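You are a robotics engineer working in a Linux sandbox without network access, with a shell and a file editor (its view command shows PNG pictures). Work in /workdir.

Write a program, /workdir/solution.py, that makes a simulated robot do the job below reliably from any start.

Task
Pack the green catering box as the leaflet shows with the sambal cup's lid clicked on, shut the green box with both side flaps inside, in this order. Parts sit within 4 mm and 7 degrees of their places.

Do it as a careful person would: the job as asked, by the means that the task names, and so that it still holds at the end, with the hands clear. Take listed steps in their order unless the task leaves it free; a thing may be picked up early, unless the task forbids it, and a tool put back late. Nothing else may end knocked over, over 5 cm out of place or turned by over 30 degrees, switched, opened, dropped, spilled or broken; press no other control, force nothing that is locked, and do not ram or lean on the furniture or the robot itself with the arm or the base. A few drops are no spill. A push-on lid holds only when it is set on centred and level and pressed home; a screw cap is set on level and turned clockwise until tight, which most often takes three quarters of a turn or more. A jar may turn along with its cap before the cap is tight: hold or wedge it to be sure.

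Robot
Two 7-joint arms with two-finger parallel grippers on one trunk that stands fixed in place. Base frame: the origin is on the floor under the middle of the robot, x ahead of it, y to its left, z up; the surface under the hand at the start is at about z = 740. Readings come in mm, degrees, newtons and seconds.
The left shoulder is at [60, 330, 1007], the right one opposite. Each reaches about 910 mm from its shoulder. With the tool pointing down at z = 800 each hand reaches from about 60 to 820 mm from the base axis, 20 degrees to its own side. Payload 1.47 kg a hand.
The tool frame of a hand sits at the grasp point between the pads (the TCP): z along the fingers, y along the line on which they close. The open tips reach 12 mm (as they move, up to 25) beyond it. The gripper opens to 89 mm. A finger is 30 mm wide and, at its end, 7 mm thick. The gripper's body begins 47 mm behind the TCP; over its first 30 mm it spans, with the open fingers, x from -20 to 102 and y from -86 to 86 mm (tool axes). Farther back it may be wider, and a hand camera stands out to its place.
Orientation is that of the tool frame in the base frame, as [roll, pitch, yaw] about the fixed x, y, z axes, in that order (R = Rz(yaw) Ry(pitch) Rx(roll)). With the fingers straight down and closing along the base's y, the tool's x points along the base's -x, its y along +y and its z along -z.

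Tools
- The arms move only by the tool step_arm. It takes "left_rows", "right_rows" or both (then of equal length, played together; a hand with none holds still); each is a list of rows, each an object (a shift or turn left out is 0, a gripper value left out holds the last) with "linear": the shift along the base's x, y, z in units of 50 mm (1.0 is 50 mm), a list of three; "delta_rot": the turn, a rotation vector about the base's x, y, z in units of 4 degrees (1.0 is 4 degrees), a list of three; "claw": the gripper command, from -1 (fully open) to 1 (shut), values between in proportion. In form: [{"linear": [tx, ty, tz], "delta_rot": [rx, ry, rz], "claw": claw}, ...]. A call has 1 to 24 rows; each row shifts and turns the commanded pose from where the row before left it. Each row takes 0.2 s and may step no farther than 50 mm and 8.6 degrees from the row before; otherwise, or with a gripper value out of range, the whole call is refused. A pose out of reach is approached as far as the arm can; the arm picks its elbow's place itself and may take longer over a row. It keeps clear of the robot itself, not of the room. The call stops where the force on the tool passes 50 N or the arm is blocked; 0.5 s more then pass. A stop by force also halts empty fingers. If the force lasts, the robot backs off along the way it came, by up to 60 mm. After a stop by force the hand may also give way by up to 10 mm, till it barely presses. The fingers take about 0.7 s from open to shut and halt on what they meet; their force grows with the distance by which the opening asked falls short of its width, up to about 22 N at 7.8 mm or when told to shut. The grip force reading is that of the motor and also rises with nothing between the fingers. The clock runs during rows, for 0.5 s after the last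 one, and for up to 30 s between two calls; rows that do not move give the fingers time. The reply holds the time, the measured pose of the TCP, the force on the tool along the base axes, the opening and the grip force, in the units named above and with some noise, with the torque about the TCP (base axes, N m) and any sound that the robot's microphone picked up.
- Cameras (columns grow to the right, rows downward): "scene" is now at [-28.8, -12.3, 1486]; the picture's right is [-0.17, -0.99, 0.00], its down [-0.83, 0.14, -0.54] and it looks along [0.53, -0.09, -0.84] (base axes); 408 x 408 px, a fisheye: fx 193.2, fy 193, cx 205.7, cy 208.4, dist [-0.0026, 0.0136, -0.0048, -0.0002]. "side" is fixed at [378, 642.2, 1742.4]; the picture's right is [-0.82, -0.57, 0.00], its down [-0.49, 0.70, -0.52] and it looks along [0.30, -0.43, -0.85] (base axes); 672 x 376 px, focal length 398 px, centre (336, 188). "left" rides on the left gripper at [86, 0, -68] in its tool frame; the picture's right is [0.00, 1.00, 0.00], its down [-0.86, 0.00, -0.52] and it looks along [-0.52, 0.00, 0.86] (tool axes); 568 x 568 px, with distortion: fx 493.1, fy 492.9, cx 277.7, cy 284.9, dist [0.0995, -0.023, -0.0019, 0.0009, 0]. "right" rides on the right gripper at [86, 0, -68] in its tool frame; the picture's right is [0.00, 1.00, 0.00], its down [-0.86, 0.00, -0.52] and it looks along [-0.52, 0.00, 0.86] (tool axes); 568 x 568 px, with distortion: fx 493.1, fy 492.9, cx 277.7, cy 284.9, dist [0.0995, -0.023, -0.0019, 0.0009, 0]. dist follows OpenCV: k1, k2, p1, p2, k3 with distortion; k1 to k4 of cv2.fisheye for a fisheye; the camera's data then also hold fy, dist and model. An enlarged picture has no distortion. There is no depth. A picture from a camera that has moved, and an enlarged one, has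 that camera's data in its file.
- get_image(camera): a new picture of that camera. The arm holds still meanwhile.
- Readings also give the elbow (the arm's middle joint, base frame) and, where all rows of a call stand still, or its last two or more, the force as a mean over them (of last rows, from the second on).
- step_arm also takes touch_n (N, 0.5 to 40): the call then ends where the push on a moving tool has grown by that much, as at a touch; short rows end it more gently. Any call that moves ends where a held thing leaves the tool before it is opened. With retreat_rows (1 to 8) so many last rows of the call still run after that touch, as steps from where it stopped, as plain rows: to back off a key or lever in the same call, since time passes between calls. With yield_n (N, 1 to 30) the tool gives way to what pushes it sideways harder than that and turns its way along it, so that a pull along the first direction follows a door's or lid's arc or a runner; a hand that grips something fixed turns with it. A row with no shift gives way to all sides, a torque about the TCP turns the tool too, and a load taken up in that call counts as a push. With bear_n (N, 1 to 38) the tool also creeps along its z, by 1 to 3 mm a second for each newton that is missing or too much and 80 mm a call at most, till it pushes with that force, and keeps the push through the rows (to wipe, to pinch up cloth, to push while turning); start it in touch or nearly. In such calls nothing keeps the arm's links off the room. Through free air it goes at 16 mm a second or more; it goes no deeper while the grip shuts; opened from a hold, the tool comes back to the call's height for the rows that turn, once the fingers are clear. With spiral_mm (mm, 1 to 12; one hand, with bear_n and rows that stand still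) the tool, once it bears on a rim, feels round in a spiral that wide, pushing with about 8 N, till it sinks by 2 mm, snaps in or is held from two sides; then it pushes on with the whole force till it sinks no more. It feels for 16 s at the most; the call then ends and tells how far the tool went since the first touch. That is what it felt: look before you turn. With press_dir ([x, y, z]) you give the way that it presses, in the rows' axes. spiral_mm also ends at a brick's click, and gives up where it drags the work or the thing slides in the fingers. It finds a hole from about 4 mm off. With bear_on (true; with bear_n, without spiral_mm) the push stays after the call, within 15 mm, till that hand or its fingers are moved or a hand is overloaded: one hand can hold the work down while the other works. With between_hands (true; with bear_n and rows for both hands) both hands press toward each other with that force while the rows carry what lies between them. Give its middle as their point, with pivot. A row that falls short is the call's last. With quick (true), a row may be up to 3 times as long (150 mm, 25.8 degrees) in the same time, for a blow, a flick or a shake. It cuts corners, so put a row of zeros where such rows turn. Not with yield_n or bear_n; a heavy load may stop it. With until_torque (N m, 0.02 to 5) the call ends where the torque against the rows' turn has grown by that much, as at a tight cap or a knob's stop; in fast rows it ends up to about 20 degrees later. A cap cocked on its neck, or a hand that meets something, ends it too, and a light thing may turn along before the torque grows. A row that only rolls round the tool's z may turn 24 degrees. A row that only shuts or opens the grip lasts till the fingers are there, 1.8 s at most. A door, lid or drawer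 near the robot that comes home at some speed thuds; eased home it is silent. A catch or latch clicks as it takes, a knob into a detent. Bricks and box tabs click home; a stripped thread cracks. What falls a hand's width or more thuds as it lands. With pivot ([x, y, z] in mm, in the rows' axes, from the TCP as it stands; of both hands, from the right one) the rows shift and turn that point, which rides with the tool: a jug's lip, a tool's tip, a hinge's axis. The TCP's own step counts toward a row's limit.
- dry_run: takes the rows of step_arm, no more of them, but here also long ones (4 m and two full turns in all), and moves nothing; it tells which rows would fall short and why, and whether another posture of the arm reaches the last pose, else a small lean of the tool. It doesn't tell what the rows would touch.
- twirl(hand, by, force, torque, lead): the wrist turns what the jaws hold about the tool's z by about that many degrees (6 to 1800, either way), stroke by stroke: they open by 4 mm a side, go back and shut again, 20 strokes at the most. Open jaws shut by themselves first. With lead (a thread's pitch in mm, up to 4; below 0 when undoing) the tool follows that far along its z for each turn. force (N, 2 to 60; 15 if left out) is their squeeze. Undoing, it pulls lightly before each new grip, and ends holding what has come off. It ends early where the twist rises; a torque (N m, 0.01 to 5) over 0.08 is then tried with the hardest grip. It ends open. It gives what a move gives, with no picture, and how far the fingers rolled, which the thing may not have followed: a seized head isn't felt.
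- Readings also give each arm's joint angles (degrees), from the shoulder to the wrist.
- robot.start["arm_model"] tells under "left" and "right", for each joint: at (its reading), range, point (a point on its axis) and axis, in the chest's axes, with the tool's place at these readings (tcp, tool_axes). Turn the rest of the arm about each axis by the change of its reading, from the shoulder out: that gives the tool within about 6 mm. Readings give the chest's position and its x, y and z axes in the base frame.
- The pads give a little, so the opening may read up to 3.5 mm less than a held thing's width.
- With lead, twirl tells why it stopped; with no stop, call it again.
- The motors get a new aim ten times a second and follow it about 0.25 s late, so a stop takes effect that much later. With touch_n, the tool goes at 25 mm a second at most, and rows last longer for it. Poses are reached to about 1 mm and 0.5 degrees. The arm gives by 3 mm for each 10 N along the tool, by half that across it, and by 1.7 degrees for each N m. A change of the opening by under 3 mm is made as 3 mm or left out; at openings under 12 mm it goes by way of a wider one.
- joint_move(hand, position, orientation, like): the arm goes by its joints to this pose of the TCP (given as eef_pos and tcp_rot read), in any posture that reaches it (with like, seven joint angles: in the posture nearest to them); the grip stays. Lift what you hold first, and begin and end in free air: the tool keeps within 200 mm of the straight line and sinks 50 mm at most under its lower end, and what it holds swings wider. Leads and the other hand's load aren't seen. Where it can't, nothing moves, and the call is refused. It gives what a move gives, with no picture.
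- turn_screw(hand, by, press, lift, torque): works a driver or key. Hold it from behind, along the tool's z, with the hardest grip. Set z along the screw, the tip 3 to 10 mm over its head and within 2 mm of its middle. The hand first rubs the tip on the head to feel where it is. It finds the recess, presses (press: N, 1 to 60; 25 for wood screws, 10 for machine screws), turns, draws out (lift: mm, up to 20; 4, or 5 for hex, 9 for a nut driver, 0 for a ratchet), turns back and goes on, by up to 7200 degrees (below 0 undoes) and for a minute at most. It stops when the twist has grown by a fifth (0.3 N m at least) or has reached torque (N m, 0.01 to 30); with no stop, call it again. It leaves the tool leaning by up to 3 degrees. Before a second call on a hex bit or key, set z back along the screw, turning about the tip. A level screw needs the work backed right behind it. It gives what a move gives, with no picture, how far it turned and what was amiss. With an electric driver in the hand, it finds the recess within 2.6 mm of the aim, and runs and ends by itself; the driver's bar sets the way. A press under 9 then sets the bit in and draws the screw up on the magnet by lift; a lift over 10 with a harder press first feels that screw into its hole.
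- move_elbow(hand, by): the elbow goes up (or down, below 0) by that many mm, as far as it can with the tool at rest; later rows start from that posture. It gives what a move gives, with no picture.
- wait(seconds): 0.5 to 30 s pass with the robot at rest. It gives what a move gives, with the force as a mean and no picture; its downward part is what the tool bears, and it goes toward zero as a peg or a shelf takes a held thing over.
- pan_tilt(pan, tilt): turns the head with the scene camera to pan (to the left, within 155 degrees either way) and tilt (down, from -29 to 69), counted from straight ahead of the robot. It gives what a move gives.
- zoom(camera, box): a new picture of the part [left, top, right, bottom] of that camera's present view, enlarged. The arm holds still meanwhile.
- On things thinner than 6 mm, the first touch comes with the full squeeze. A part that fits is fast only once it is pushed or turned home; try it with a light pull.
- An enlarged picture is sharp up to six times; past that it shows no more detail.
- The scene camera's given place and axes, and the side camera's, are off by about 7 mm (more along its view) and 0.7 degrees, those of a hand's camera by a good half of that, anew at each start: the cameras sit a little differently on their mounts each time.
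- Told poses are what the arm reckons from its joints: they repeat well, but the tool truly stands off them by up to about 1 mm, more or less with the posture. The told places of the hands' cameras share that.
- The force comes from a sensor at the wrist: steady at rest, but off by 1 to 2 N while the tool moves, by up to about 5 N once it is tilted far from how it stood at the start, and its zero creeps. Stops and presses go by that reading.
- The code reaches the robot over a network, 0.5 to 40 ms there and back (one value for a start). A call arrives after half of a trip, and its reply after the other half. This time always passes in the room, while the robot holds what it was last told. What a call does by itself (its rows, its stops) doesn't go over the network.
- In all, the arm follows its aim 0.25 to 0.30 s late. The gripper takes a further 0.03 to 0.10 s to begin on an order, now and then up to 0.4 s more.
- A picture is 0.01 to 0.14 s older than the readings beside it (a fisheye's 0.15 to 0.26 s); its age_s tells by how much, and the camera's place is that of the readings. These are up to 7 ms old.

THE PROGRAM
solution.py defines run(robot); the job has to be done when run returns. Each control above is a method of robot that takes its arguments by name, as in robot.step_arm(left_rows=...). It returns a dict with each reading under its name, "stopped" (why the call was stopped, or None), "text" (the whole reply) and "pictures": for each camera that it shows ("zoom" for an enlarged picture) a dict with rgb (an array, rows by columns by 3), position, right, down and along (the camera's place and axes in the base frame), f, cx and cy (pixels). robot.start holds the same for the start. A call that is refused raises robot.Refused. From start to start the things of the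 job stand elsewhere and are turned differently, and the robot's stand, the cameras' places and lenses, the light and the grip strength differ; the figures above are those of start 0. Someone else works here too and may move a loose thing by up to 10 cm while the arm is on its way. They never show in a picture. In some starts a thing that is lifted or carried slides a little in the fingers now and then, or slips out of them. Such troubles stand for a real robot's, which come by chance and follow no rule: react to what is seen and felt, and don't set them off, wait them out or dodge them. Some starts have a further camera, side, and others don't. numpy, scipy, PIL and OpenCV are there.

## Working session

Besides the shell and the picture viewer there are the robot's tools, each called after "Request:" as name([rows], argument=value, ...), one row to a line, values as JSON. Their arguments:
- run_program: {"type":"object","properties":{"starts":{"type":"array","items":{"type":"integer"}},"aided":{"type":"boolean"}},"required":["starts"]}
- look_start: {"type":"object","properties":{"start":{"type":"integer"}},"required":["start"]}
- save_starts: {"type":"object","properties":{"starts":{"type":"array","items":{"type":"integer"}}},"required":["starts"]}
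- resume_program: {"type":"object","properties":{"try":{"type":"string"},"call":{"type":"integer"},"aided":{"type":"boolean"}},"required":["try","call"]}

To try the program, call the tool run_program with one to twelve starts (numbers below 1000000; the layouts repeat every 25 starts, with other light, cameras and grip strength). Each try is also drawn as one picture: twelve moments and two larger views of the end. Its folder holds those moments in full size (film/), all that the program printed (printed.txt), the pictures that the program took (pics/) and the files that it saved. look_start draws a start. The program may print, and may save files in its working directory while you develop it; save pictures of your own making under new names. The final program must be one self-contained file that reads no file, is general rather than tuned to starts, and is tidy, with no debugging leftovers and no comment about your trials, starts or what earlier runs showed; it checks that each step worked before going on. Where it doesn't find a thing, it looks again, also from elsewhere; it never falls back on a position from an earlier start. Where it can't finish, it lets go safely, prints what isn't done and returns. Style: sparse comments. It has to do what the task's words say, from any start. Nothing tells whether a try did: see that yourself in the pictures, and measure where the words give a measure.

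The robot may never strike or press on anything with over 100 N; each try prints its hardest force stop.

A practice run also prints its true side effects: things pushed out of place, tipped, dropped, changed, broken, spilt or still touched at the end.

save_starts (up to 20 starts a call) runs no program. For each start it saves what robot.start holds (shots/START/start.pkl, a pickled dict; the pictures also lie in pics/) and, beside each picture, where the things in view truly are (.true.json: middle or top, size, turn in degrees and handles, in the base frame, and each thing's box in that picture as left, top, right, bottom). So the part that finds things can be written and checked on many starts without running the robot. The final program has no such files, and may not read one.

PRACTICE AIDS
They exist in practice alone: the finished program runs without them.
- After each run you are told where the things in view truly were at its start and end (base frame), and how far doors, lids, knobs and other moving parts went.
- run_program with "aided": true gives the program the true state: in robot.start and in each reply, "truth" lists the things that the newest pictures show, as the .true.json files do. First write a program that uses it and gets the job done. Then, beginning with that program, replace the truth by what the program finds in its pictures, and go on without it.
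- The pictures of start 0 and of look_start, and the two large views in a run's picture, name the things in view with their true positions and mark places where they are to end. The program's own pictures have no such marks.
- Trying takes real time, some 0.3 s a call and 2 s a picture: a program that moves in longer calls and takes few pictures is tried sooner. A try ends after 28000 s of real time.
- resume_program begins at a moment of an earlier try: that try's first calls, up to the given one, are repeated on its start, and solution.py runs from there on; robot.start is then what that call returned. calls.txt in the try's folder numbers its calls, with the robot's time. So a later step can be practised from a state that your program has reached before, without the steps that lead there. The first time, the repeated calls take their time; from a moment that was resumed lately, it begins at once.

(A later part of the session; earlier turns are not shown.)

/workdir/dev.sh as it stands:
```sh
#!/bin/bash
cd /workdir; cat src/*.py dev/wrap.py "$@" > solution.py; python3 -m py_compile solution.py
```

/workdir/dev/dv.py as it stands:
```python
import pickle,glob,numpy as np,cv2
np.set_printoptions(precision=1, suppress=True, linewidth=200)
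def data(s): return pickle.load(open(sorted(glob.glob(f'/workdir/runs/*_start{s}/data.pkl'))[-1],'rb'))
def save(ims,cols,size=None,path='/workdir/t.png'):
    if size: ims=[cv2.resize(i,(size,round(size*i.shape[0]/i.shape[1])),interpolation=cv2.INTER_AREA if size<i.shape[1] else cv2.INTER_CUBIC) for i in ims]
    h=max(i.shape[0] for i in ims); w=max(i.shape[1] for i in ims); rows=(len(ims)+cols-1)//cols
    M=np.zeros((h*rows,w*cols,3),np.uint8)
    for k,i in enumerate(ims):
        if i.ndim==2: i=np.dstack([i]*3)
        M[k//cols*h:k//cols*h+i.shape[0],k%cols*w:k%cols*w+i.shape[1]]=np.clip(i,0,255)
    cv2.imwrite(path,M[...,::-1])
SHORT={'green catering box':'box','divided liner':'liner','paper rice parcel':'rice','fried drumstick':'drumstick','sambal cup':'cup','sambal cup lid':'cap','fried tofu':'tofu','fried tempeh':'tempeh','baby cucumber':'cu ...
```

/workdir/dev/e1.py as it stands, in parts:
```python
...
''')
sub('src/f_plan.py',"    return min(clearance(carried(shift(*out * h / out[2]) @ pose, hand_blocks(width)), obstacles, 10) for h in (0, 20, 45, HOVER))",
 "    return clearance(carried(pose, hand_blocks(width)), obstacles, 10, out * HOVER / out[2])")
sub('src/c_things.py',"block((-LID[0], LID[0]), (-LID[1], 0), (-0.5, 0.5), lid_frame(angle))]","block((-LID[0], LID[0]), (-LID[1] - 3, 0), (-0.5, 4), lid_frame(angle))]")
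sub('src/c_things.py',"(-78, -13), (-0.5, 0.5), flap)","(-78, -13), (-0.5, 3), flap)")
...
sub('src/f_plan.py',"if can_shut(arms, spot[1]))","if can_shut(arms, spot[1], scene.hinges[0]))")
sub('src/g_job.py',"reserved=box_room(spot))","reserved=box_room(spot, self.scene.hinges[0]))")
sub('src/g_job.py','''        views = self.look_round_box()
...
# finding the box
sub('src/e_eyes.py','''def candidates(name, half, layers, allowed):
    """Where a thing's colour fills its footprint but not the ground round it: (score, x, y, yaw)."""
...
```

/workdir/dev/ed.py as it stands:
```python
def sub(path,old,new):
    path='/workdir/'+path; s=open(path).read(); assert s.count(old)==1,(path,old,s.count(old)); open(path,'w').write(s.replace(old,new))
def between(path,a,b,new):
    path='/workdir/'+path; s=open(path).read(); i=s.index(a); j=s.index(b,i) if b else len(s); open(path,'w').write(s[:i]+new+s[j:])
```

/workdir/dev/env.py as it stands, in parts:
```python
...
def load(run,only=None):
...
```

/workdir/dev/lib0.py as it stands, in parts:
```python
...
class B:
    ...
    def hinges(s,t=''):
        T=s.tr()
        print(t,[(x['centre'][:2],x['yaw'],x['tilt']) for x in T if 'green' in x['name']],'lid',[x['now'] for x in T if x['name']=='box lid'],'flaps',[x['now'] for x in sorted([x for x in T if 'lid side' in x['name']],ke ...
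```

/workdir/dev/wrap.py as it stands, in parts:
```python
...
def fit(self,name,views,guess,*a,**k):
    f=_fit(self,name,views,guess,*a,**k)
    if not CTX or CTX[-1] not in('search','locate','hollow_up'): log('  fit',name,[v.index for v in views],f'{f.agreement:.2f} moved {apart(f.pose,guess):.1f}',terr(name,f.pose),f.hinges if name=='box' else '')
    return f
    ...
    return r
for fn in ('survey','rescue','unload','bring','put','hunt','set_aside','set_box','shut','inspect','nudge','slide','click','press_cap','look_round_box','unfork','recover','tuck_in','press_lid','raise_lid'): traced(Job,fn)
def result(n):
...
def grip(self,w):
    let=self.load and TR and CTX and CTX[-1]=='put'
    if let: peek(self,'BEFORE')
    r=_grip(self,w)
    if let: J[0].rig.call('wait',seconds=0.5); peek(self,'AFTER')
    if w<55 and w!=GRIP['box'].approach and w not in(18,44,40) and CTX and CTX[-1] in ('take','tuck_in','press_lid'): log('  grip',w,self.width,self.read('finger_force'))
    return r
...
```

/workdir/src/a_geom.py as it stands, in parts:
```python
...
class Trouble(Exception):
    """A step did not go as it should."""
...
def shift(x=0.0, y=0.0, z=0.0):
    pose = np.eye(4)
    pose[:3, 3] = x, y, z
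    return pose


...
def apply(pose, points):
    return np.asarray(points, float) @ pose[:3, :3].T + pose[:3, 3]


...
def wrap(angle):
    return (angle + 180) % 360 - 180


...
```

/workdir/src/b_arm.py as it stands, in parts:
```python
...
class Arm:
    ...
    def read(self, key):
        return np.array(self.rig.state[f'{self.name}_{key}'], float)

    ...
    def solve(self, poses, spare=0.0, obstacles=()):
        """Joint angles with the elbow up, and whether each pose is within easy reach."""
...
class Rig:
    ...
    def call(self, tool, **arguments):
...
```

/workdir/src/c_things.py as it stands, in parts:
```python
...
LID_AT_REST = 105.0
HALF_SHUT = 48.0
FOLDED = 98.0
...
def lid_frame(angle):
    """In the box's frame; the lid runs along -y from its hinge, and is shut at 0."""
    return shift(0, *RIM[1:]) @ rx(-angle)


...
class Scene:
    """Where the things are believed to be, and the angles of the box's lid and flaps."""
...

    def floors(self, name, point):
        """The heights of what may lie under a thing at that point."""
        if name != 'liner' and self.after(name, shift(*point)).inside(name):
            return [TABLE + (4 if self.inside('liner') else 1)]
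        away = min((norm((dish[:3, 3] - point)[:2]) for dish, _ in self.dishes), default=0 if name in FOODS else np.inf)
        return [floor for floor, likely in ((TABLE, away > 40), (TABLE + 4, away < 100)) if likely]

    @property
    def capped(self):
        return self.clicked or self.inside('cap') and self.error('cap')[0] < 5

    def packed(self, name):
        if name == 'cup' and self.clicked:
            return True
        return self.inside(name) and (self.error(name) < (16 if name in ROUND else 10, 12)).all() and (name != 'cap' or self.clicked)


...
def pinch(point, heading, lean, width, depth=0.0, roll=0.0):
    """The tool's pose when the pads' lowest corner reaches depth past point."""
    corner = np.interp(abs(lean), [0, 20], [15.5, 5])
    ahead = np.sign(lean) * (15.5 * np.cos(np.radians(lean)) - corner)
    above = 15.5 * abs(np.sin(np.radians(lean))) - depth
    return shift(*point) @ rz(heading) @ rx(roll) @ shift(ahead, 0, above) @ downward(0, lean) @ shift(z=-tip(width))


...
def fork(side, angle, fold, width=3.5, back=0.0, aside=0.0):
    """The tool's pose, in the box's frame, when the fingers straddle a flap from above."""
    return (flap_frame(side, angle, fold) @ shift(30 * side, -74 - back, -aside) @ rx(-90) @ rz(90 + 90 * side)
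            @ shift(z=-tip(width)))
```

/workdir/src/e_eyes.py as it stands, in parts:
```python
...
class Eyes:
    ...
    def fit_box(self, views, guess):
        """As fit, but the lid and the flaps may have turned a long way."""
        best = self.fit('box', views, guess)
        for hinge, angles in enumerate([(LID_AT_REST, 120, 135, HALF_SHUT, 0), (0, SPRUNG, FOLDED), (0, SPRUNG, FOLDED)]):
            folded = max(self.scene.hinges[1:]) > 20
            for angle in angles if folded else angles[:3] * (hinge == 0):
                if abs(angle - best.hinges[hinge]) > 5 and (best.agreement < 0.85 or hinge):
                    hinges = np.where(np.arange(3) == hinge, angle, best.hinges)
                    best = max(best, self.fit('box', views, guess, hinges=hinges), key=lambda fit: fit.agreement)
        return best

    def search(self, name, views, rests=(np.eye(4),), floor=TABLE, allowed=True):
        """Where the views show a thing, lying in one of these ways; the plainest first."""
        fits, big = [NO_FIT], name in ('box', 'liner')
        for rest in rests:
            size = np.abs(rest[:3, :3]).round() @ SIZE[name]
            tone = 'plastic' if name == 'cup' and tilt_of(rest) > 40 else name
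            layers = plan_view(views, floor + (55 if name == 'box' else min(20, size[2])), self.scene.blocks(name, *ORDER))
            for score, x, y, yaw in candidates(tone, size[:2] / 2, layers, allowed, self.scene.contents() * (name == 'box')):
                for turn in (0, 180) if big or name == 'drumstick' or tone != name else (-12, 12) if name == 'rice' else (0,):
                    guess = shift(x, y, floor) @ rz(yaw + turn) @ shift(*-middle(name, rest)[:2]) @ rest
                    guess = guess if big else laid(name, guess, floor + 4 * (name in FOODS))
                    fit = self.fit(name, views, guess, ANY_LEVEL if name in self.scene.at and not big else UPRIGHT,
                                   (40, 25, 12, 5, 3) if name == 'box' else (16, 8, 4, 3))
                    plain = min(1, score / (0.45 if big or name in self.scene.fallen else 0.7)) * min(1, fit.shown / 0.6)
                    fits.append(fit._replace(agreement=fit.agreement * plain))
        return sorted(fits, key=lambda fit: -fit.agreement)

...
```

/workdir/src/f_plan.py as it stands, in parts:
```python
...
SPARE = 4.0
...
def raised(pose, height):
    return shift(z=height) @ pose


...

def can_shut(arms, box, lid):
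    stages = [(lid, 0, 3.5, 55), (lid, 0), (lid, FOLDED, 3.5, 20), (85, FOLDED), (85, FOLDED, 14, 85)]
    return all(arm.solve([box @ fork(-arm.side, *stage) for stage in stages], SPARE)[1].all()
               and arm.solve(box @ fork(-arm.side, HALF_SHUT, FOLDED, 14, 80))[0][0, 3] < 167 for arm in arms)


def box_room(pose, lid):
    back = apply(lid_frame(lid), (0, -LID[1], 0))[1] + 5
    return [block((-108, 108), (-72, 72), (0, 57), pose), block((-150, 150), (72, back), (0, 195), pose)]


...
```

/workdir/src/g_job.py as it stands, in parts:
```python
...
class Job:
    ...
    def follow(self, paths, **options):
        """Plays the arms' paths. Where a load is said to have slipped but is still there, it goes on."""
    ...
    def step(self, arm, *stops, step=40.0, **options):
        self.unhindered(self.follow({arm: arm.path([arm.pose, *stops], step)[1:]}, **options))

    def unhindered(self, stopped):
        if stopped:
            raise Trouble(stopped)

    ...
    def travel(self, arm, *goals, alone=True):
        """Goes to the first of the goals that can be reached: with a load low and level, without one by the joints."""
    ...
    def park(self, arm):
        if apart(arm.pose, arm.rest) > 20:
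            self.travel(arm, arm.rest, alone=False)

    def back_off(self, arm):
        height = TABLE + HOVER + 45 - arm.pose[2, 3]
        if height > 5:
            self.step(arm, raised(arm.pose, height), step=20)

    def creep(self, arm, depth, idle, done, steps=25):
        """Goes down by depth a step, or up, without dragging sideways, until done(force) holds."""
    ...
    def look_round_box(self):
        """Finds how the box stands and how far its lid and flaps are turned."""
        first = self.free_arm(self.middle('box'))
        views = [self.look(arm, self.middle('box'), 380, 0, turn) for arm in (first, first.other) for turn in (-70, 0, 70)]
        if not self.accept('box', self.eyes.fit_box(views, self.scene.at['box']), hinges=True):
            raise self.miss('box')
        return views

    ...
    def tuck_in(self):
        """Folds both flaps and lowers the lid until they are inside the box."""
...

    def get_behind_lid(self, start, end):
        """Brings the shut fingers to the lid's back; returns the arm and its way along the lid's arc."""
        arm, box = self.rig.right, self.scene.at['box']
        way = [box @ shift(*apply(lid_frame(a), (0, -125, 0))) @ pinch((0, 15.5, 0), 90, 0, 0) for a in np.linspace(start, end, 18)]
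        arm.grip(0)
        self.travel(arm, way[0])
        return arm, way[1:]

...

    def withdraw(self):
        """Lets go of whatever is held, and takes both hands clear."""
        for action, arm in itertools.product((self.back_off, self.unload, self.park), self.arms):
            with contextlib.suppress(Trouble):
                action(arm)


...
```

```bash
cd /workdir && cat > dev/h3.py <<'EOF'
exec(open('/workdir/dev/env.py').read())
def sets(run):
    import pickle,glob
    d=pickle.load(open(f'/workdir/runs/{run}/shots.pkl','rb'))
    idx=[i for i,s in enumerate(d['shots']) if s['ctx'] and s['ctx'][-1]=='look_round_box']
    return [idx[k:k+6] for k in range(0,len(idx)-5,6)]
run=sys.argv[1]; S=sets(run); S=[S[int(k)] for k in sys.argv[2].split(',')] if len(sys.argv)>2 else S
rig,V=load(run,only=sum(S,[]))
for s in S:
    views=[V[i] for i in s]; sh=views[-1].s; sc=Scene(); sc.at=dict(sh['at']); sc.hinges=sh['hinges']; eyes=Eyes(rig,sc)
    for v in views: v.arm.mount=v.s['mount']; v.arm.grey=v.s['grey']
    true=sh['truth'].get('box lid',{}).get('now'); print(s,'true lid',None if true is None else 97-true,'belief',sc.hinges)
    out=[]
    for a in (70,80,90,105,120,135):
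        t=time.time(); f=eyes.fit('box',views,sc.at['box'],hinges=np.array([a,0,0.])); out.append(f'{a}:{f.hinges.round().astype(int)} {f.agreement:.2f}')
    print('  ',*out,f'{time.time()-t:.1f}s')
EOF
export OMP_NUM_THREADS=1 OPENBLAS_NUM_THREADS=1; (timeout 280 python3 dev/h3.py 053_start52 0,1,2,3,4 > /tmp/a.txt 2>&1 & timeout 280 python3 dev/h3.py 053_start41 0,1,2,3 > /tmp/b.txt 2>&1; wait); cat /tmp/a.txt /tmp/b.txt
```

```text
[14, 15, 16, 17, 18, 19] true lid 106.9 belief [105.   0.   0.]
   70:[69 -1 -4] 0.44 80:[81  2  1] 0.47 90:[90 -5 -5] 0.50 105:[106   0   1] 0.78 120:[106   0   1] 0.78 135:[113   4   4] 0.67 0.2s
[137, 138, 139, 140, 141, 142] true lid 107.8 belief [106.2   0.3   0.6]
   70:[70  0 -3] 0.47 80:[79 -1  0] 0.58 90:[91 -5 -4] 0.50 105:[107   0   1] 0.81 120:[107   0   1] 0.81 135:[115   4   5] 0.67 0.2s
[143, 144, 145, 146, 147, 148] true lid 90.2 belief [105.    0.2   0.7]
   70:[70 -6  1] 0.35 80:[79 -5 -4] 0.46 90:[90  0  1] 0.78 105:[104   6   6] 0.51 120:[118  12  12] 0.59 135:[131   1  -1] 0.58 0.2s
[158, 159, 160, 161, 162, 163] true lid 92.2 belief [129.1  19.   19.9]
   70:[70 -6  1] 0.35 80:[80 -3 -3] 0.51 90:[91  0  1] 0.76 105:[103   5   6] 0.53 120:[116  10  11] 0.60 135:[134  -1   0] 0.58 0.2s
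[164, 165, 166, 167, 168, 169] true lid 90.2 belief [105.   18.8  19.8]
   70:[68 -6  1] 0.34 80:[79 -4 -3] 0.47 90:[90  0  1] 0.78 105:[105   6   6] 0.52 120:[117  11  11] 0.58 135:[131   1  -1] 0.58 0.2s
[14, 15, 16, 17, 18, 19] true lid 106.6 belief [105.   0.   0.]
   70:[70 -1  1] 0.39 80:[81  0  0] 0.42 90:[90 -5 -5] 0.44 105:[106   1   0] 0.73 120:[112   4   5] 0.59 135:[125   9  10] 0.58 0.2s
[175, 176, 177, 178, 179, 180] true lid 109.4 belief [106.2   0.7   0.3]
   70:[70  1 -1] 0.46 80:[81  0  1] 0.45 90:[90 -5 -5] 0.45 105:[109   0   0] 0.77 120:[112   2   3] 0.62 135:[125   8   8] 0.59 0.2s
[181, 182, 183, 184, 185, 186] true lid 90.1 belief [105.   -0.1   0.3]
   70:[70 -1 -6] 0.34 80:[83 -5 -2] 0.47 90:[90  0  1] 0.82 105:[105   6   6] 0.50 120:[120  13  13] 0.55 135:[134   2  -1] 0.53 0.2s
[189, 190, 191, 192, 193, 194] true lid 90.1 belief [127.4  17.9  18.2]
   70:[68 -7 -1] 0.34 80:[79  0  0] 0.54 90:[90  1  1] 0.82 105:[101   5   5] 0.49 120:[117  12  12] 0.54 135:[131   0   2] 0.53 0.2s
```

```bash
cd /workdir && python3 - <<'EOF'
exec(open('dev/ed.py').read())
between('src/e_eyes.py','''        best = self.fit('box', views, guess)
        for hinge''','''    def search(''','''        folded = max(self.scene.hinges[1:]) > 20
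        best = self.fit('box', views, guess, hinges=self.scene.hinges * (1, folded, folded))
        scans = [range(0, 137, 8), *[range(0, 101, 25)] * 2] if folded else [range(64, 137, 8)]
        for hinge, angles in enumerate(scans):
            starts = [np.where(np.arange(3) == hinge, angle, best.hinges * (1, folded, folded)) for angle in angles]
            best = max(best, *(self.fit('box', views, guess, hinges=start) for start in starts), key=lambda fit: fit.agreement)
        return best

''')
between('src/f_plan.py','def can_shut(','def box_room(','''def can_fork(arms, box, lid, spare=0.0):
    """Whether both hands can get at the flaps and turn them in."""
    stages = [(lid, 0, 3.5, 55), (lid, 0), (lid, FOLDED, 3.5, 20)]
    return all(arm.solve([box @ fork(-arm.side, *stage) for stage in stages], spare)[1].all() for arm in arms)


def can_shut(arms, box, lid):
    return can_fork(arms, box, lid, SPARE) and all(
        arm.solve([box @ fork(-arm.side, 85, FOLDED), box @ fork(-arm.side, 85, FOLDED, 14, 85)], SPARE)[1].all()
        and arm.solve(box @ fork(-arm.side, HALF_SHUT, FOLDED, 14, 80))[0][0, 3] < 167 for arm in arms)


''')
between('src/g_job.py','    def get_behind_lid(','    def withdraw(','''    def meet_lid(self, start, end):
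        """Brings the shut fingers up to the lid; returns the arm and its way along the lid's arc."""
        arm, box, fingers = self.rig.right, self.scene.at['box'], pinch((0, 15.5 * np.sign(start - end), 0), 90, 0, 0)
        way = [box @ shift(*apply(lid_frame(a), (0, -125, 0))) @ fingers for a in np.linspace(start, end, 18)]
        arm.grip(0)
        self.travel(arm, way[0])
        return arm, way[1:]

    def bend_lid(self, angle):
        """Pushes the lid about upright, a little too far, since it springs back."""
        sense = np.sign(angle - self.scene.hinges[0])
        arm, way = self.meet_lid(self.scene.hinges[0] - 22 * sense, angle + 10 * sense)
        self.unhindered(self.follow({arm: way + way[:10:-1]}))
        self.scene.hinges[0] = angle
        self.step(arm, raised(arm.pose, 70))

    def press_lid(self):
        arm, way = self.meet_lid(70, 2)
        idle = arm.force
        self.unhindered(self.follow({arm: way}))
        self.creep(arm, 1.5, idle, lambda force: force > 3, 8)
        self.scene.hinges[:] = 0, 97, 97
        self.back_off(arm)

    def shut(self):
        scene = self.scene
        self.look_round_box()
        lid = scene.hinges[0]
        if 35 < lid < 85 and not scene.tucked or lid > LID_AT_REST and not can_fork(self.arms, scene.at['box'], lid):
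            self.bend_lid(100)
            self.look_round_box()
        if scene.hinges[0] >= 85:
            self.tuck_in()
            self.look_round_box()
        if not scene.tucked:
            raise Trouble('the flaps are not both inside')
        self.press_lid()
        self.look_round_box()
        if scene.hinges[0] > 4:
            raise Trouble('the lid stands open')

''')
sub('src/c_things.py','''    def packed(self, name):''','''    @property
    def tucked(self):
        return self.hinges[0] < 65 and min(self.hinges[1:]) > 80

    def packed(self, name):''')
sub('dev/wrap.py',"'raise_lid'","'bend_lid'")
EOF
cat dev/res.py; ls runs/053_start41/*.pkl runs/053_start52/*.pkl runs/053_start43/*.pkl
```

```text
class Proxy:
    def __init__(s,robot,start): s.robot,s.start=robot,start
    def __getattr__(s,k): return getattr(s.robot,k)
def resumed(robot,path):
    global START
    st=pickle.load(open(path,'rb')); START=st['start']; job=Job(Proxy(robot,START))
    job.rig.wall=st.get('wall',-500); job.scene.at.update(st['at']); job.scene.trodden[:]=st.get('trodden',[]); job.scene.clicked=st.get('clicked'); job.scene.dishes=st.get('dishes',[]); job.scene.hinges[:]=st.get('hinges',(107,0,0))
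    for a,(m,t,g) in zip(job.arms,st['mounts']): a.mount,a.told_mount,a.grey=m,t,g
    job.rig.call('wait',seconds=0.5)
    return job
def run(robot):
    job=resumed(robot,RESUME); t=_time.process_time()
    try: experiment(job)
    except Exception: log(traceback.format_exc()); print(traceback.format_exc()[-300:])
    pickle.dump(dict(shots=SHOTS,start=START),open('shots.pkl','wb'))
    print(f"t={J[0].rig.state['time']:.0f} cpu={_time.process_time()-t:.0f}")
def state(tag):
    r=J[0].rig.call('get_image',camera='scene')
    print(tag,joints(),*[a.read('contact_force') for a in J[0].arms],*[a.width for a in J[0].arms],*[f"{t['name']}:{t.get('now')}" for t in r.get('truth',[]) if 'now' in t])
runs/053_start41/noway_1023.pkl
runs/053_start41/noway_1045.pkl
runs/053_start41/noway_1061.pkl
runs/053_start41/noway_1077.pkl
runs/053_start41/noway_1093.pkl
runs/053_start41/noway_1109.pkl
runs/053_start41/noway_1125.pkl
runs/053_start41/noway_1141.pkl
runs/053_start41/shots.pkl
runs/053_start41/state_123.pkl
runs/053_start41/state_159.pkl
runs/053_start41/state_193.pkl
runs/053_start41/state_558.pkl
runs/053_start41/state_759.pkl
runs/053_start41/state_866.pkl
runs/053_start41/state_90.pkl
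runs/053_start41/state_988.pkl
runs/053_start43/shots.pkl
runs/053_start43/state_142.pkl
runs/053_start43/state_196.pkl
runs/053_start43/state_256.pkl
runs/053_start43/state_291.pkl
runs/053_start52/shots.pkl
runs/053_start52/state_115.pkl
runs/053_start52/state_158.pkl
runs/053_start52/state_196.pkl
runs/053_start52/state_231.pkl
runs/053_start52/state_349.pkl
runs/053_start52/state_424.pkl
runs/053_start52/state_506.pkl
runs/053_start52/state_604.pkl
```

```bash
cd /workdir && python3 - <<'EOF'
exec(open('dev/ed.py').read())
sub('src/e_eyes.py',"        scans = [range(0, 137, 8), *[range(0, 101, 25)] * 2] if folded else [range(64, 137, 8)]\n        for hinge, angles in enumerate(scans):",
"        for hinge, angles in enumerate([range(0, 137, 8)] + [range(0, 101, 25)] * 2 * folded):")
sub('src/e_eyes.py',"folded = max(self.scene.hinges[1:]) > 20","folded = int(max(self.scene.hinges[1:]) > 20)")
EOF
cat > dev/bend.py <<'EOF'

_shut=Job.shut; BENT=[]
def shut(self):
    if not BENT:
        BENT.append(1); k=int(START['left_eef_pos'][0]*10)%3
        if k:
            self.look_round_box(); self.bend_lid((0,60,118)[k]); self.park(self.rig.right); self.rig.call('get_image',camera='scene'); print('BENT',k,TR.get('box lid',{}).get('now'))
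    return _shut(self)
Job.shut=shut
EOF
./dev.sh dev/bend.py
```

```text
(no output)
```

Request:
run_program(starts=[43,41,52,56,58,62,66,70], aided=true)

```text
start 43: the program ran to its end; ended at 483 s after 341 calls; force stops 0; side effects: none; picture: runs/055_start43/film.png
truly, at the start (base frame, mm): green catering box middle [492.0, -158.0, 769.0], turned -38.0 degrees; divided liner middle [755.0, -47.0, 753.0], turned 169.0 degrees; paper rice parcel middle [652.0, 316.0, 764.0], turned -79.0 degrees; baby cucumber middle [830.0, -215.0, 756.0], turned -18.0 degrees; fried drumstick middle [673.0, 208.0, 760.0], turned -71.0 degrees; sambal cup middle [583.0, -383.0, 755.0], turned 115.0 degrees; fried tofu middle [821.0, -280.0, 758.0], turned -103.0 degrees; fried tempeh middle [813.0, -342.0, 760.0], turned -94.0 degrees; sambal cup lid middle [455.0, -324.0, 745.0], turned -120.0 degrees; lid side flap middle [448.0, -15.0, 856.0], turned to -0.0 degrees (shut 101.0, open 0.0); box lid middle [546.0, -90.0, 865.0], turned to -8.1 degrees (shut 97.0, open 0.0); lid side flap middle [640.0, -168.0, 856.0], turned to -0.0 degrees (shut 101.0, open 0.0); shallow steel dish middle [664.0, 252.0, 746.0], turned -79.0 degrees
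truly, at the end (base frame, mm): green catering box middle [434.0, 2.0, 769.0], turned -90.0 degrees; divided liner middle [435.0, 1.0, 754.0], turned -90.0 degrees; paper rice parcel middle [452.0, 58.0, 763.0], turned 91.0 degrees; baby cucumber middle [830.0, -215.0, 756.0], turned -18.0 degrees; fried drumstick middle [469.0, -29.0, 760.0], turned -87.0 degrees; sambal cup middle [363.0, -202.0, 755.0], turned -111.0 degrees; fried tofu middle [821.0, -280.0, 758.0], turned -103.0 degrees; fried tempeh middle [813.0, -342.0, 760.0], turned -94.0 degrees; sambal cup lid middle [455.0, -324.0, 745.0], turned -120.0 degrees; lid side flap middle [520.0, -121.0, 856.0], turned to -0.0 degrees (shut 101.0, open 0.0); box lid middle [523.0, 2.0, 864.0], turned to -10.0 degrees (shut 97.0, open 0.0); lid side flap middle [520.0, 125.0, 856.0], turned to -0.0 degrees (shut 101.0, open 0.0)
truly, parts that move: lid side flap turns from 101 (shut) to 0 (open) degrees: -0 at the start, -0 to -0 on the way, -0 at the end; box lid turns from 97 (shut) to 0 (open) degrees: -8.1 at the start, -10 to -8.1 on the way, -10 at the end; lid side flap turns from 101 (shut) to 0 (open) degrees: -0 at the start, -0 to -0 on the way, -0 at the end; lid side flap turns from 101 (shut) to 0 (open) degrees: -0 at the start, -0 to -0 on the way, -0 at the end; lid side flap turns from 101 (shut) to 0 (open) degrees: -0 at the start, -0 to -0 on the way, -0 at the end; lid side flap turns from 101 (shut) to 0 (open) degrees: -0 at the start, -0 to -0 on the way, -0 at the end; lid side flap turns from 101 (shut) to 0 (open) degrees: -0 at the start, -0 to -0 on the way, -0 at the end; lid side flap turns from 101 (shut) to 0 (open) degrees: -0 at the start, -0 to -0 on the way, -0 at the end
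Trying again: stopped in row 5 (left hand): the force on the tool changed by as much as was asked; the commanded pose now lies on the row's line, as far along as the tool got
Trying again: the cup slipped out of the fingers
Trying again: the cup was not found
Trying again: joint_move was refused: it found no way there; nothing moved
Trying again: joint_move was refused: it found no way there; nothing moved
Trying again: joint_move was refused: it found no way there; nothing moved
Trying again: joint_move was refused: it found no way there; nothing moved
Trying again: joint_move was refused: it found no way there; nothing moved
Giving up: joint_move was refused: it found no way there; nothing moved. Not done: pack the cup, pack the cap, pack the tofu, pack the tempeh, pack the cucumber, shut the box.
t=483 cpu=55 line[ 1.   1.  -0.5]0 drum[ 0.1  1.5 -0.5]3 rice[-0.2  0.3 -1.5]1 cup[203.6 -46.5  -4.5] cap[325.6  45.5 -27.5] tofu[239.6 412.   -1. ]-13 temp[271.2 404.   -0.5]-4 cucu[272.6 436.8  -1. ]72

start 41: the program ran to its end; ended at 1215 s after 730 calls; force stops 0; side effects: none; picture: runs/055_start41/film.png
truly, at the start (base frame, mm): green catering box middle [647.0, 53.0, 769.0], turned 124.0 degrees; divided liner middle [393.0, 182.0, 753.0], turned 58.0 degrees; paper rice parcel middle [710.0, 406.0, 764.0], turned -107.0 degrees; baby cucumber middle [706.0, -140.0, 756.0], turned -10.0 degrees; fried drumstick middle [678.0, 300.0, 760.0], turned -99.0 degrees; sambal cup middle [647.0, -406.0, 755.0], turned 141.0 degrees; fried tofu middle [706.0, -205.0, 758.0], turned -95.0 degrees; fried tempeh middle [706.0, -268.0, 760.0], turned -86.0 degrees; sambal cup lid middle [566.0, -226.0, 745.0], turned -168.0 degrees; lid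 side flap middle [508.0, 107.0, 856.0], turned to -0.0 degrees (shut 101.0, open 0.0); box lid middle [575.0, 4.0, 865.0], turned to -8.1 degrees (shut 97.0, open 0.0); lid side flap middle [645.0, -96.0, 856.0], turned to -0.0 degrees (shut 101.0, open 0.0); shallow steel dish middle [706.0, -205.0, 746.0], turned -90.0 degrees; shallow steel dish middle [691.0, 344.0, 746.0], turned -107.0 degrees
truly, at the end (base frame, mm): green catering box middle [495.0, 0.0, 769.0], turned -104.0 degrees; divided liner middle [494.0, -1.0, 754.0], turned -104.0 degrees; paper rice parcel middle [527.0, 49.0, 763.0], turned 76.0 degrees; baby cucumber middle [468.0, 62.0, 756.0], turned 74.0 degrees; fried drumstick middle [520.0, -39.0, 760.0], turned -102.0 degrees; sambal cup middle [470.0, 6.0, 758.0], turned -87.0 degrees; fried tofu middle [460.0, -36.0, 758.0], turned -103.0 degrees; fried tempeh middle [452.0, -65.0, 759.0], turned -105.0 degrees; sambal cup lid middle [470.0, 6.0, 772.0], turned -116.0 degrees; lid side flap middle [480.0, -99.0, 775.0], turned to 96.9 degrees (shut 101.0, open 0.0)
truly, parts that move: lid side flap turns from 101 (shut) to 0 (open) degrees: -0 at the start, -0 to -0 on the way, -0 at the end; box lid turns from 97 (shut) to 0 (open) degrees: -8.1 at the start, -31.2 to 98 on the way, 98 at the end; lid side flap turns from 101 (shut) to 0 (open) degrees: -0 at the start, -0 to -0 on the way, -0 at the end; lid side flap turns from 101 (shut) to 0 (open) degrees: -0 at the start, -0 to -0 on the way, -0 at the end; lid side flap turns from 101 (shut) to 0 (open) degrees: -0 at the start, -0 to -0 on the way, -0 at the end; lid side flap turns from 101 (shut) to 0 (open) degrees: -0 at the start, -0 to -0 on the way, -0 at the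 end; lid side flap turns from 101 (shut) to 0 (open) degrees: -0 at the start, -0 to -0 on the way, -0 at the end; lid side flap turns from 101 (shut) to 0 (open) degrees: -0 at the start, -0 to -0 on the way, -0 at the end
BENT 2 -31.2
Trying again: the left hand has no free way
Trying again: the left hand has no free way
Trying again: the left hand has no free way
Trying again: the left hand has no free way
Trying again: the flaps are not both inside
The box is packed and shut.
t=1215 cpu=109 line[ 1.2 -0.7 -0.5]0 drum[ 0.9  0.2 -0.5]2 rice[ 0.5  1.5 -1.5]0 cup[-0.2 -1.2 -1.5] cap[-0.2 -1.2 -0.5] tofu[ 1.  -0.3 -1. ]1 temp[ 0.7 -1.  -1.5]-1 cucu[ 2.  -0.4 -1. ]-2

start 52: the program ran to its end; ended at 935 s after 624 calls; force stops 0; side effects: none; picture: runs/055_start52/film.png
truly, at the start (base frame, mm): green catering box middle [413.0, 93.0, 769.0], turned 41.0 degrees; divided liner middle [543.0, 384.0, 753.0], turned -62.0 degrees; paper rice parcel middle [736.0, 353.0, 764.0], turned -91.0 degrees; baby cucumber middle [648.0, -221.0, 756.0], turned -17.0 degrees; fried drumstick middle [735.0, 243.0, 760.0], turned -83.0 degrees; sambal cup middle [537.0, -82.0, 755.0], turned 150.0 degrees; fried tofu middle [640.0, -285.0, 758.0], turned -102.0 degrees; fried tempeh middle [633.0, -348.0, 760.0], turned -93.0 degrees; sambal cup lid middle [636.0, 93.0, 745.0], turned -65.0 degrees; lid side flap middle [451.0, 237.0, 856.0], turned to -0.0 degrees (shut 101.0, open 0.0); box lid middle [357.0, 158.0, 865.0], turned to -8.1 degrees (shut 97.0, open 0.0); lid side flap middle [265.0, 77.0, 856.0], turned to -0.0 degrees (shut 101.0, open 0.0); shallow steel dish middle [640.0, -285.0, 746.0], turned -97.0 degrees; shallow steel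 dish middle [735.0, 288.0, 746.0], turned -91.0 degrees
truly, at the end (base frame, mm): green catering box middle [369.0, 0.0, 769.0], turned -90.0 degrees; divided liner middle [369.0, 0.0, 754.0], turned -91.0 degrees; paper rice parcel middle [388.0, 56.0, 763.0], turned 90.0 degrees; baby cucumber middle [330.0, 56.0, 756.0], turned 89.0 degrees; fried drumstick middle [404.0, -31.0, 760.0], turned -90.0 degrees; sambal cup middle [345.0, 1.0, 758.0], turned -122.0 degrees; fried tofu middle [345.0, -42.0, 758.0], turned -89.0 degrees; fried tempeh middle [344.0, -74.0, 759.0], turned -92.0 degrees; sambal cup lid middle [345.0, 1.0, 772.0], turned -124.0 degrees; lid side flap middle [378.0, -99.0, 775.0], turned to 96.9 degrees (shut 101.0, open 0.0); lid side flap middle [379.0, 99.0, 775.0], turned to 96.9 degrees (shut 101.0, open 0.0)
truly, parts that move: lid side flap turns from 101 (shut) to 0 (open) degrees: -0 at the start, -0 to -0 on the way, -0 at the end; box lid turns from 97 (shut) to 0 (open) degrees: -8.1 at the start, -11.8 to 98 on the way, 98 at the end; lid side flap turns from 101 (shut) to 0 (open) degrees: -0 at the start, -0 to -0 on the way, -0 at the end; lid side flap turns from 101 (shut) to 0 (open) degrees: -0 at the start, -0 to -0 on the way, -0 at the end; lid side flap turns from 101 (shut) to 0 (open) degrees: -0 at the start, -0 to -0 on the way, -0 at the end; lid side flap turns from 101 (shut) to 0 (open) degrees: -0 at the start, -0 to -0 on the way, -0 at the end; lid side flap turns from 101 (shut) to 0 (open) degrees: -0 at the start, -0 to -0 on the way, -0 at the end; lid side flap turns from 101 (shut) to 0 (open) degrees: -0 at the start, -0 to -0 on the way, -0 at the end
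Trying again: the flaps are not both inside
The box is packed and shut.
t=935 cpu=91 line[ 0.   0.  -0.5]-1 drum[ 0.1  1.5 -0.5]0 rice[-0.2  1.3 -1.5]0 cup[-1.4  0.5 -1.5] cap[-1.4  0.5 -0.5] tofu[-0.4  1.  -1. ]1 temp[ 1.2  0.  -1.5]-2 cucu[-0.4  1.8 -1. ]-1

start 56: the program ran to its end; ended at 1085 s after 734 calls; force stops 0; side effects: none; picture: runs/055_start56/film.png
truly, at the start (base frame, mm): green catering box middle [519.0, -57.0, 769.0], turned 148.0 degrees; divided liner middle [445.0, 223.0, 753.0], turned 88.0 degrees; paper rice parcel middle [723.0, 285.0, 764.0], turned -113.0 degrees; baby cucumber middle [673.0, -334.0, 756.0], turned -16.0 degrees; fried drumstick middle [681.0, 184.0, 760.0], turned -105.0 degrees; sambal cup middle [523.0, -250.0, 755.0], turned -126.0 degrees; fried tofu middle [666.0, -398.0, 758.0], turned -101.0 degrees; fried tempeh middle [660.0, -461.0, 760.0], turned -92.0 degrees; sambal cup lid middle [710.0, -141.0, 745.0], turned 2.0 degrees; lid side flap middle [578.0, -194.0, 856.0], turned to -0.0 degrees (shut 101.0, open 0.0); box lid middle [473.0, -130.0, 865.0], turned to -8.1 degrees (shut 97.0, open 0.0); lid side flap middle [370.0, -63.0, 856.0], turned to -0.0 degrees (shut 101.0, open 0.0); shallow steel dish middle [666.0, -398.0, 746.0], turned -96.0 degrees; shallow steel dish middle [698.0, 225.0, 746.0], turned -113.0 degrees
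truly, at the end (base frame, mm): green catering box middle [466.0, 0.0, 769.0], turned -90.0 degrees; divided liner middle [464.0, 1.0, 754.0], turned -90.0 degrees; paper rice parcel middle [482.0, 57.0, 763.0], turned -89.0 degrees; baby cucumber middle [424.0, 57.0, 756.0], turned 90.0 degrees; fried drumstick middle [500.0, -31.0, 760.0], turned -91.0 degrees; fried tofu middle [440.0, -41.0, 758.0], turned -86.0 degrees; fried tempeh middle [439.0, -72.0, 759.0], turned -90.0 degrees; sambal cup lid middle [439.0, 0.0, 772.0], turned -30.0 degrees; lid side flap middle [474.0, 99.0, 775.0], turned to 96.9 degrees (shut 101.0, open 0.0); lid side flap middle [475.0, -98.0, 775.0], turned to 96.9 degrees (shut 101.0, open 0.0)
truly, parts that move: lid side flap turns from 101 (shut) to 0 (open) degrees: -0 at the start, -0 to -0 on the way, -0 at the end; box lid turns from 97 (shut) to 0 (open) degrees: -8.1 at the start, -11.5 to 98 on the way, 98 at the end; lid side flap turns from 101 (shut) to 0 (open) degrees: -0 at the start, -0 to -0 on the way, -0 at the end; lid side flap turns from 101 (shut) to 0 (open) degrees: -0 at the start, -0 to -0 on the way, -0 at the end; lid side flap turns from 101 (shut) to 0 (open) degrees: -0 at the start, -0 to -0 on the way, -0 at the end; lid side flap turns from 101 (shut) to 0 (open) degrees: -0 at the start, -0 to -0 on the way, -0 at the end; lid side flap turns from 101 (shut) to 0 (open) degrees: -0 at the start, -0 to -0 on the way, -0 at the end; lid side flap turns from 101 (shut) to 0 (open) degrees: -0 at the start, -0 to -0 on the way, -0 at the end
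The box is packed and shut.
t=1085 cpu=69 line[-1.  -2.  -0.5]0 drum[ 0.1  0.5 -0.5]-1 rice[-1.2 -1.7 -1.5]1 cup[-0.4 -2.5 -1.5] cap[-0.4 -2.5 -0.5] tofu[-1.4 -1.  -1. ]4 temp[-0.8 -2.  -1.5]-0 cucu[-1.4 -1.2 -1. ]0

start 58: the program ran to its end; ended at 1163 s after 731 calls; force stops 0; side effects: none; picture: runs/055_start58/film.png
truly, at the start (base frame, mm): green catering box middle [566.0, -8.0, 769.0], turned 174.0 degrees; divided liner middle [543.0, 246.0, 753.0], turned 154.0 degrees; paper rice parcel middle [749.0, 313.0, 764.0], turned -92.0 degrees; baby cucumber middle [772.0, -201.0, 756.0], turned -5.0 degrees; fried drumstick middle [745.0, 203.0, 760.0], turned -84.0 degrees; sambal cup middle [546.0, -393.0, 755.0], turned -9.0 degrees; fried tofu middle [777.0, -266.0, 758.0], turned -90.0 degrees; fried tempeh middle [782.0, -329.0, 760.0], turned -81.0 degrees; sambal cup lid middle [843.0, -90.0, 745.0], turned 128.0 degrees; lid side flap middle [435.0, -79.0, 856.0], turned to -0.0 degrees (shut 101.0, open 0.0); box lid middle [557.0, -94.0, 865.0], turned to -8.1 degrees (shut 97.0, open 0.0); shallow steel dish middle [747.0, 248.0, 746.0], turned -92.0 degrees; lid side flap middle [680.0, -104.0, 856.0], turned to -0.0 degrees (shut 101.0, open 0.0)
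truly, at the end (base frame, mm): green catering box middle [429.0, -31.0, 769.0], turned -89.0 degrees; divided liner middle [428.0, -33.0, 754.0], turned -89.0 degrees; paper rice parcel middle [446.0, 24.0, 763.0], turned 92.0 degrees; baby cucumber middle [387.0, 24.0, 756.0], turned 91.0 degrees; fried drumstick middle [463.0, -63.0, 760.0], turned -89.0 degrees; sambal cup middle [403.0, -33.0, 758.0], turned 129.0 degrees; fried tofu middle [404.0, -75.0, 758.0], turned 93.0 degrees; fried tempeh middle [404.0, -105.0, 759.0], turned 91.0 degrees; sambal cup lid middle [403.0, -33.0, 772.0], turned -173.0 degrees; lid side flap middle [439.0, -130.0, 775.0], turned to 96.9 degrees (shut 101.0, open 0.0)
truly, parts that move: lid side flap turns from 101 (shut) to 0 (open) degrees: -0 at the start, -0 to -0 on the way, -0 at the end; box lid turns from 97 (shut) to 0 (open) degrees: -8.1 at the start, -31.5 to 98 on the way, 98 at the end; lid side flap turns from 101 (shut) to 0 (open) degrees: -0 at the start, -0 to -0 on the way, -0 at the end; lid side flap turns from 101 (shut) to 0 (open) degrees: -0 at the start, -0 to -0 on the way, -0 at the end; lid side flap turns from 101 (shut) to 0 (open) degrees: -0 at the start, -0 to -0 on the way, -0 at the end; lid side flap turns from 101 (shut) to 0 (open) degrees: -0 at the start, -0 to -0 on the way, -0 at the end; lid side flap turns from 101 (shut) to 0 (open) degrees: -0 at the start, -0 to -0 on the way, -0 at the end; lid side flap turns from 101 (shut) to 0 (open) degrees: -0 at the start, -0 to -0 on the way, -0 at the end
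BENT 2 -31.5
Trying again: the flaps are not both inside
The box is packed and shut.
t=1163 cpu=99 line[ 2.  -1.  -0.5]0 drum[ 1.7 -0.1 -0.5]0 rice[ 1.1  0.3 -1.5]1 cup[ 1.1 -1.5 -1.5] cap[ 1.1 -1.5 -0.5] tofu[ 1.2 -0.8 -1. ]2 temp[ 0.8 -1.3 -1.5]0 cucu[-0.1 -0.2 -1. ]0

start 62: the program ran to its end; ended at 1478 s after 873 calls; force stops 0; side effects: none; picture: runs/055_start62/film.png
truly, at the start (base frame, mm): green catering box middle [618.0, -30.0, 769.0], turned 84.0 degrees; divided liner middle [477.0, 332.0, 753.0], turned 107.0 degrees; paper rice parcel middle [733.0, 331.0, 764.0], turned -87.0 degrees; baby cucumber middle [770.0, -251.0, 756.0], turned 6.0 degrees; fried drumstick middle [739.0, 221.0, 760.0], turned -79.0 degrees; sambal cup middle [461.0, -219.0, 755.0], turned 50.0 degrees; fried tofu middle [788.0, -313.0, 758.0], turned -79.0 degrees; fried tempeh middle [806.0, -374.0, 760.0], turned -70.0 degrees; sambal cup lid middle [595.0, -367.0, 745.0], turned -163.0 degrees; lid side flap middle [548.0, 101.0, 856.0], turned to -0.0 degrees (shut 101.0, open 0.0); box lid middle [532.0, -21.0, 865.0], turned to -8.1 degrees (shut 97.0, open 0.0); lid side flap middle [521.0, -143.0, 856.0], turned to -0.0 degrees (shut 101.0, open 0.0)
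truly, at the end (base frame, mm): green catering box middle [462.0, 1.0, 769.0], turned -89.0 degrees; divided liner middle [462.0, 0.0, 754.0], turned -89.0 degrees; paper rice parcel middle [478.0, 56.0, 763.0], turned 91.0 degrees; baby cucumber middle [419.0, 55.0, 756.0], turned 90.0 degrees; fried drumstick middle [497.0, -31.0, 760.0], turned -88.0 degrees; sambal cup middle [438.0, 0.0, 758.0], turned 174.0 degrees; fried tofu middle [437.0, -42.0, 758.0], turned -88.0 degrees; fried tempeh middle [437.0, -73.0, 759.0], turned -89.0 degrees; sambal cup lid middle [438.0, 0.0, 772.0], turned -98.0 degrees; lid side flap middle [556.0, 117.0, 854.0], turned to 54.0 degrees (shut 101.0, open 0.0); lid side flap middle [561.0, -111.0, 854.0], turned to 53.7 degrees (shut 101.0, open 0.0)
truly, parts that move: lid side flap turns from 101 (shut) to 0 (open) degrees: -0 at the start, -0 to -0 on the way, -0 at the end; box lid turns from 97 (shut) to 0 (open) degrees: -8.1 at the start, -35 to 51.1 on the way, -35 at the end; lid side flap turns from 101 (shut) to 0 (open) degrees: -0 at the start, -0 to -0 on the way, -0 at the end; lid side flap turns from 101 (shut) to 0 (open) degrees: -0 at the start, -0 to -0 on the way, -0 at the end; lid side flap turns from 101 (shut) to 0 (open) degrees: -0 at the start, -0 to -0 on the way, -0 at the end; lid side flap turns from 101 (shut) to 0 (open) degrees: -0 at the start, -0 to -0 on the way, -0 at the end; lid side flap turns from 101 (shut) to 0 (open) degrees: -0 at the start, -0 to -0 on the way, -0 at the end; lid side flap turns from 101 (shut) to 0 (open) degrees: -0 at the start, -0 to -0 on the way, -0 at the end
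Trying again: stopped in row 4 (left hand): the force on the tool changed by as much as was asked; the commanded pose now lies on the row's line, as far along as the tool got
Trying again: the flaps are not both inside
Trying again: the flaps are not both inside
Trying again: the left hand has no free way
Trying again: the left hand has no free way
Trying again: the left hand has no free way
Trying again: the left hand has no free way
Trying again: the left hand has no free way
Giving up: the left hand has no free way. Not done: shut the box.
t=1478 cpu=172 line[ 1.  -0.  -0.5]0 drum[ 1.7  0.9 -0.5]1 rice[ 1.1 -0.7 -1.5]0 cup[ 0.2  0.5 -1.5] cap[ 0.2  0.5 -0.5] tofu[ 0.2 -0.7 -1. ]1 temp[ 0.8 -1.3 -1.5]0 cucu[ 0.9 -1.3 -1. ]-1

start 66: the program ran to its end; ended at 1683 s after 974 calls; force stops 0; side effects: none; picture: runs/055_start66/film.png
truly, at the start (base frame, mm): green catering box middle [647.0, 53.0, 769.0], turned 124.0 degrees; divided liner middle [393.0, 181.0, 753.0], turned 58.0 degrees; paper rice parcel middle [710.0, 405.0, 764.0], turned -107.0 degrees; baby cucumber middle [706.0, -140.0, 756.0], turned -10.0 degrees; fried drumstick middle [678.0, 300.0, 760.0], turned -99.0 degrees; sambal cup middle [647.0, -406.0, 755.0], turned 141.0 degrees; fried tofu middle [706.0, -205.0, 758.0], turned -95.0 degrees; fried tempeh middle [706.0, -268.0, 760.0], turned -86.0 degrees; sambal cup lid middle [566.0, -227.0, 745.0], turned -168.0 degrees; lid side flap middle [508.0, 107.0, 856.0], turned to -0.0 degrees (shut 101.0, open 0.0); box lid middle [575.0, 4.0, 865.0], turned to -8.1 degrees (shut 97.0, open 0.0); lid side flap middle [645.0, -96.0, 856.0], turned to -0.0 degrees (shut 101.0, open 0.0)
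truly, at the end (base frame, mm): green catering box middle [499.0, 1.0, 769.0], turned -105.0 degrees; divided liner middle [499.0, 1.0, 754.0], turned -106.0 degrees; paper rice parcel middle [530.0, 51.0, 763.0], turned 75.0 degrees; baby cucumber middle [473.0, 64.0, 756.0], turned -103.0 degrees; fried drumstick middle [523.0, -38.0, 760.0], turned -105.0 degrees; sambal cup middle [475.0, 9.0, 758.0], turned -129.0 degrees; fried tofu middle [464.0, -33.0, 758.0], turned -105.0 degrees; fried tempeh middle [455.0, -62.0, 759.0], turned -107.0 degrees; sambal cup lid middle [475.0, 9.0, 772.0], turned -61.0 degrees; lid side flap middle [474.0, -119.0, 798.0], turned to -0.2 degrees (shut 101.0, open 0.0); lid side flap middle [540.0, 117.0, 798.0], turned to -0.2 degrees (shut 101.0, open 0.0)
truly, parts that move: lid side flap turns from 101 (shut) to 0 (open) degrees: -0 at the start, -0 to -0 on the way, -0 at the end; box lid turns from 97 (shut) to 0 (open) degrees: -8.1 at the start, -11.6 to 95.6 on the way, 95.6 at the end; lid side flap turns from 101 (shut) to 0 (open) degrees: -0 at the start, -0 to -0 on the way, -0 at the end; lid side flap turns from 101 (shut) to 0 (open) degrees: -0 at the start, -0 to -0 on the way, -0 at the end; lid side flap turns from 101 (shut) to 0 (open) degrees: -0 at the start, -0 to -0 on the way, -0 at the end; lid side flap turns from 101 (shut) to 0 (open) degrees: -0 at the start, -0 to -0 on the way, -0 at the end; lid side flap turns from 101 (shut) to 0 (open) degrees: -0 at the start, -0 to -0 on the way, -0 at the end; lid side flap turns from 101 (shut) to 0 (open) degrees: -0 at the start, -0 to -0 on the way, -0 at the end
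Trying again: the cup slipped out of the fingers
Trying again: the cucumber slipped out of the fingers
Trying again: the cucumber slipped out of the fingers
BENT 1 95.6
Trying again: the flaps are not both inside
Trying again: the drumstick is not where it was
Trying again: the drumstick was not found
Trying again: the drumstick was not found
Trying again: the drumstick was not found
Trying again: the drumstick was not found
Trying again: the drumstick was not found
Giving up: the drumstick was not found. Not done: shut the box.
t=1683 cpu=223 line[ 0.  -0.  -0.5]-1 drum[ 0.6 -0.2 -0.5]0 rice[-0.5 -0.7 -1.5]0 cup[-1.9 -0.8 -1.5] cap[-1.9 -0.8 -0.5] tofu[-0.5 -0.  -1. ]0 temp[-0.6 -1.2 -1.5]-2 cucu[ 1.5 -0.6 -1. ]2

start 70: the program ran to its end; ended at 1631 s after 947 calls; force stops 0; side effects: none; picture: runs/055_start70/film.png
truly, at the start (base frame, mm): green catering box middle [504.0, -25.0, 769.0], turned 33.0 degrees; divided liner middle [492.0, 235.0, 753.0], turned 120.0 degrees; paper rice parcel middle [720.0, 388.0, 764.0], turned -93.0 degrees; baby cucumber middle [734.0, -212.0, 756.0], turned 7.0 degrees; fried drumstick middle [715.0, 278.0, 760.0], turned -85.0 degrees; sambal cup middle [703.0, -12.0, 755.0], turned 127.0 degrees; fried tofu middle [753.0, -274.0, 758.0], turned -78.0 degrees; fried tempeh middle [771.0, -335.0, 760.0], turned -69.0 degrees; sambal cup lid middle [571.0, -237.0, 745.0], turned 168.0 degrees; lid side flap middle [355.0, -22.0, 856.0], turned to -0.0 degrees (shut 101.0, open 0.0); lid side flap middle [561.0, 112.0, 856.0], turned to -0.0 degrees (shut 101.0, open 0.0); box lid middle [457.0, 47.0, 865.0], turned to -8.1 degrees (shut 97.0, open 0.0); shallow steel dish middle [717.0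, 323.0, 746.0], turned -93.0 degrees; shallow steel dish middle [753.0, -274.0, 746.0], turned -73.0 degrees
truly, at the end (base frame, mm): green catering box middle [430.0, -36.0, 769.0], turned -104.0 degrees; divided liner middle [428.0, -36.0, 754.0], turned -105.0 degrees; paper rice parcel middle [460.0, 13.0, 763.0], turned 75.0 degrees; baby cucumber middle [403.0, 29.0, 756.0], turned -105.0 degrees; fried drumstick middle [453.0, -74.0, 760.0], turned -102.0 degrees; sambal cup middle [406.0, -31.0, 758.0], turned 21.0 degrees; fried tofu middle [395.0, -70.0, 758.0], turned 77.0 degrees; fried tempeh middle [387.0, -99.0, 759.0], turned 75.0 degrees; sambal cup lid middle [406.0, -31.0, 772.0], turned 121.0 degrees; lid side flap middle [495.0, -170.0, 854.0], turned to 54.0 degrees (shut 101.0, open 0.0); box lid middle [541.0, -64.0, 849.0], turned to -35.0 degrees (shut 97.0, open 0.0); lid side flap middle [552.0, 51.0, 854.0], turned to 52.8 degrees (shut 101.0, open 0.0)
truly, parts that move: lid side flap turns from 101 (shut) to 0 (open) degrees: -0 at the start, -0 to -0 on the way, -0 at the end; lid side flap turns from 101 (shut) to 0 (open) degrees: -0 at the start, -0 to -0 on the way, -0 at the end; box lid turns from 97 (shut) to 0 (open) degrees: -8.1 at the start, -35 to 51 on the way, -35 at the end; lid side flap turns from 101 (shut) to 0 (open) degrees: -0 at the start, -0 to -0 on the way, -0 at the end; lid side flap turns from 101 (shut) to 0 (open) degrees: -0 at the start, -0 to -0 on the way, -0 at the end; lid side flap turns from 101 (shut) to 0 (open) degrees: -0 at the start, -0 to -0 on the way, -0 at the end; lid side flap turns from 101 (shut) to 0 (open) degrees: -0 at the start, -0 to -0 on the way, -0 at the end; lid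 side flap turns from 101 (shut) to 0 (open) degrees: -0 at the start, -0 to -0 on the way, -0 at the end
Trying again: the rice is not where it was
Trying again: the cucumber slipped out of the fingers
Trying again: the cucumber slipped out of the fingers
Trying again: the flaps are not both inside
Trying again: the left hand has no free way
Trying again: the left hand has no free way
Trying again: the left hand has no free way
Trying again: the left hand has no free way
Trying again: the left hand has no free way
Trying again: the left hand has no free way
Giving up: the left hand has no free way. Not done: shut the box.
t=1631 cpu=198 line[ 0.5 -1.9 -0.5]-1 drum[ 0.4 -2.  -0.5]2 rice[ 1.  -0.4 -1.5]-1 cup[ 0.6  0.  -1.5] cap[ 0.6  0.  -0.5] tofu[-0.9 -0.7 -1. ]1 temp[-1.3 -1.5 -1.5]-1 cucu[-0.9 -1.1 -1. ]-1
```

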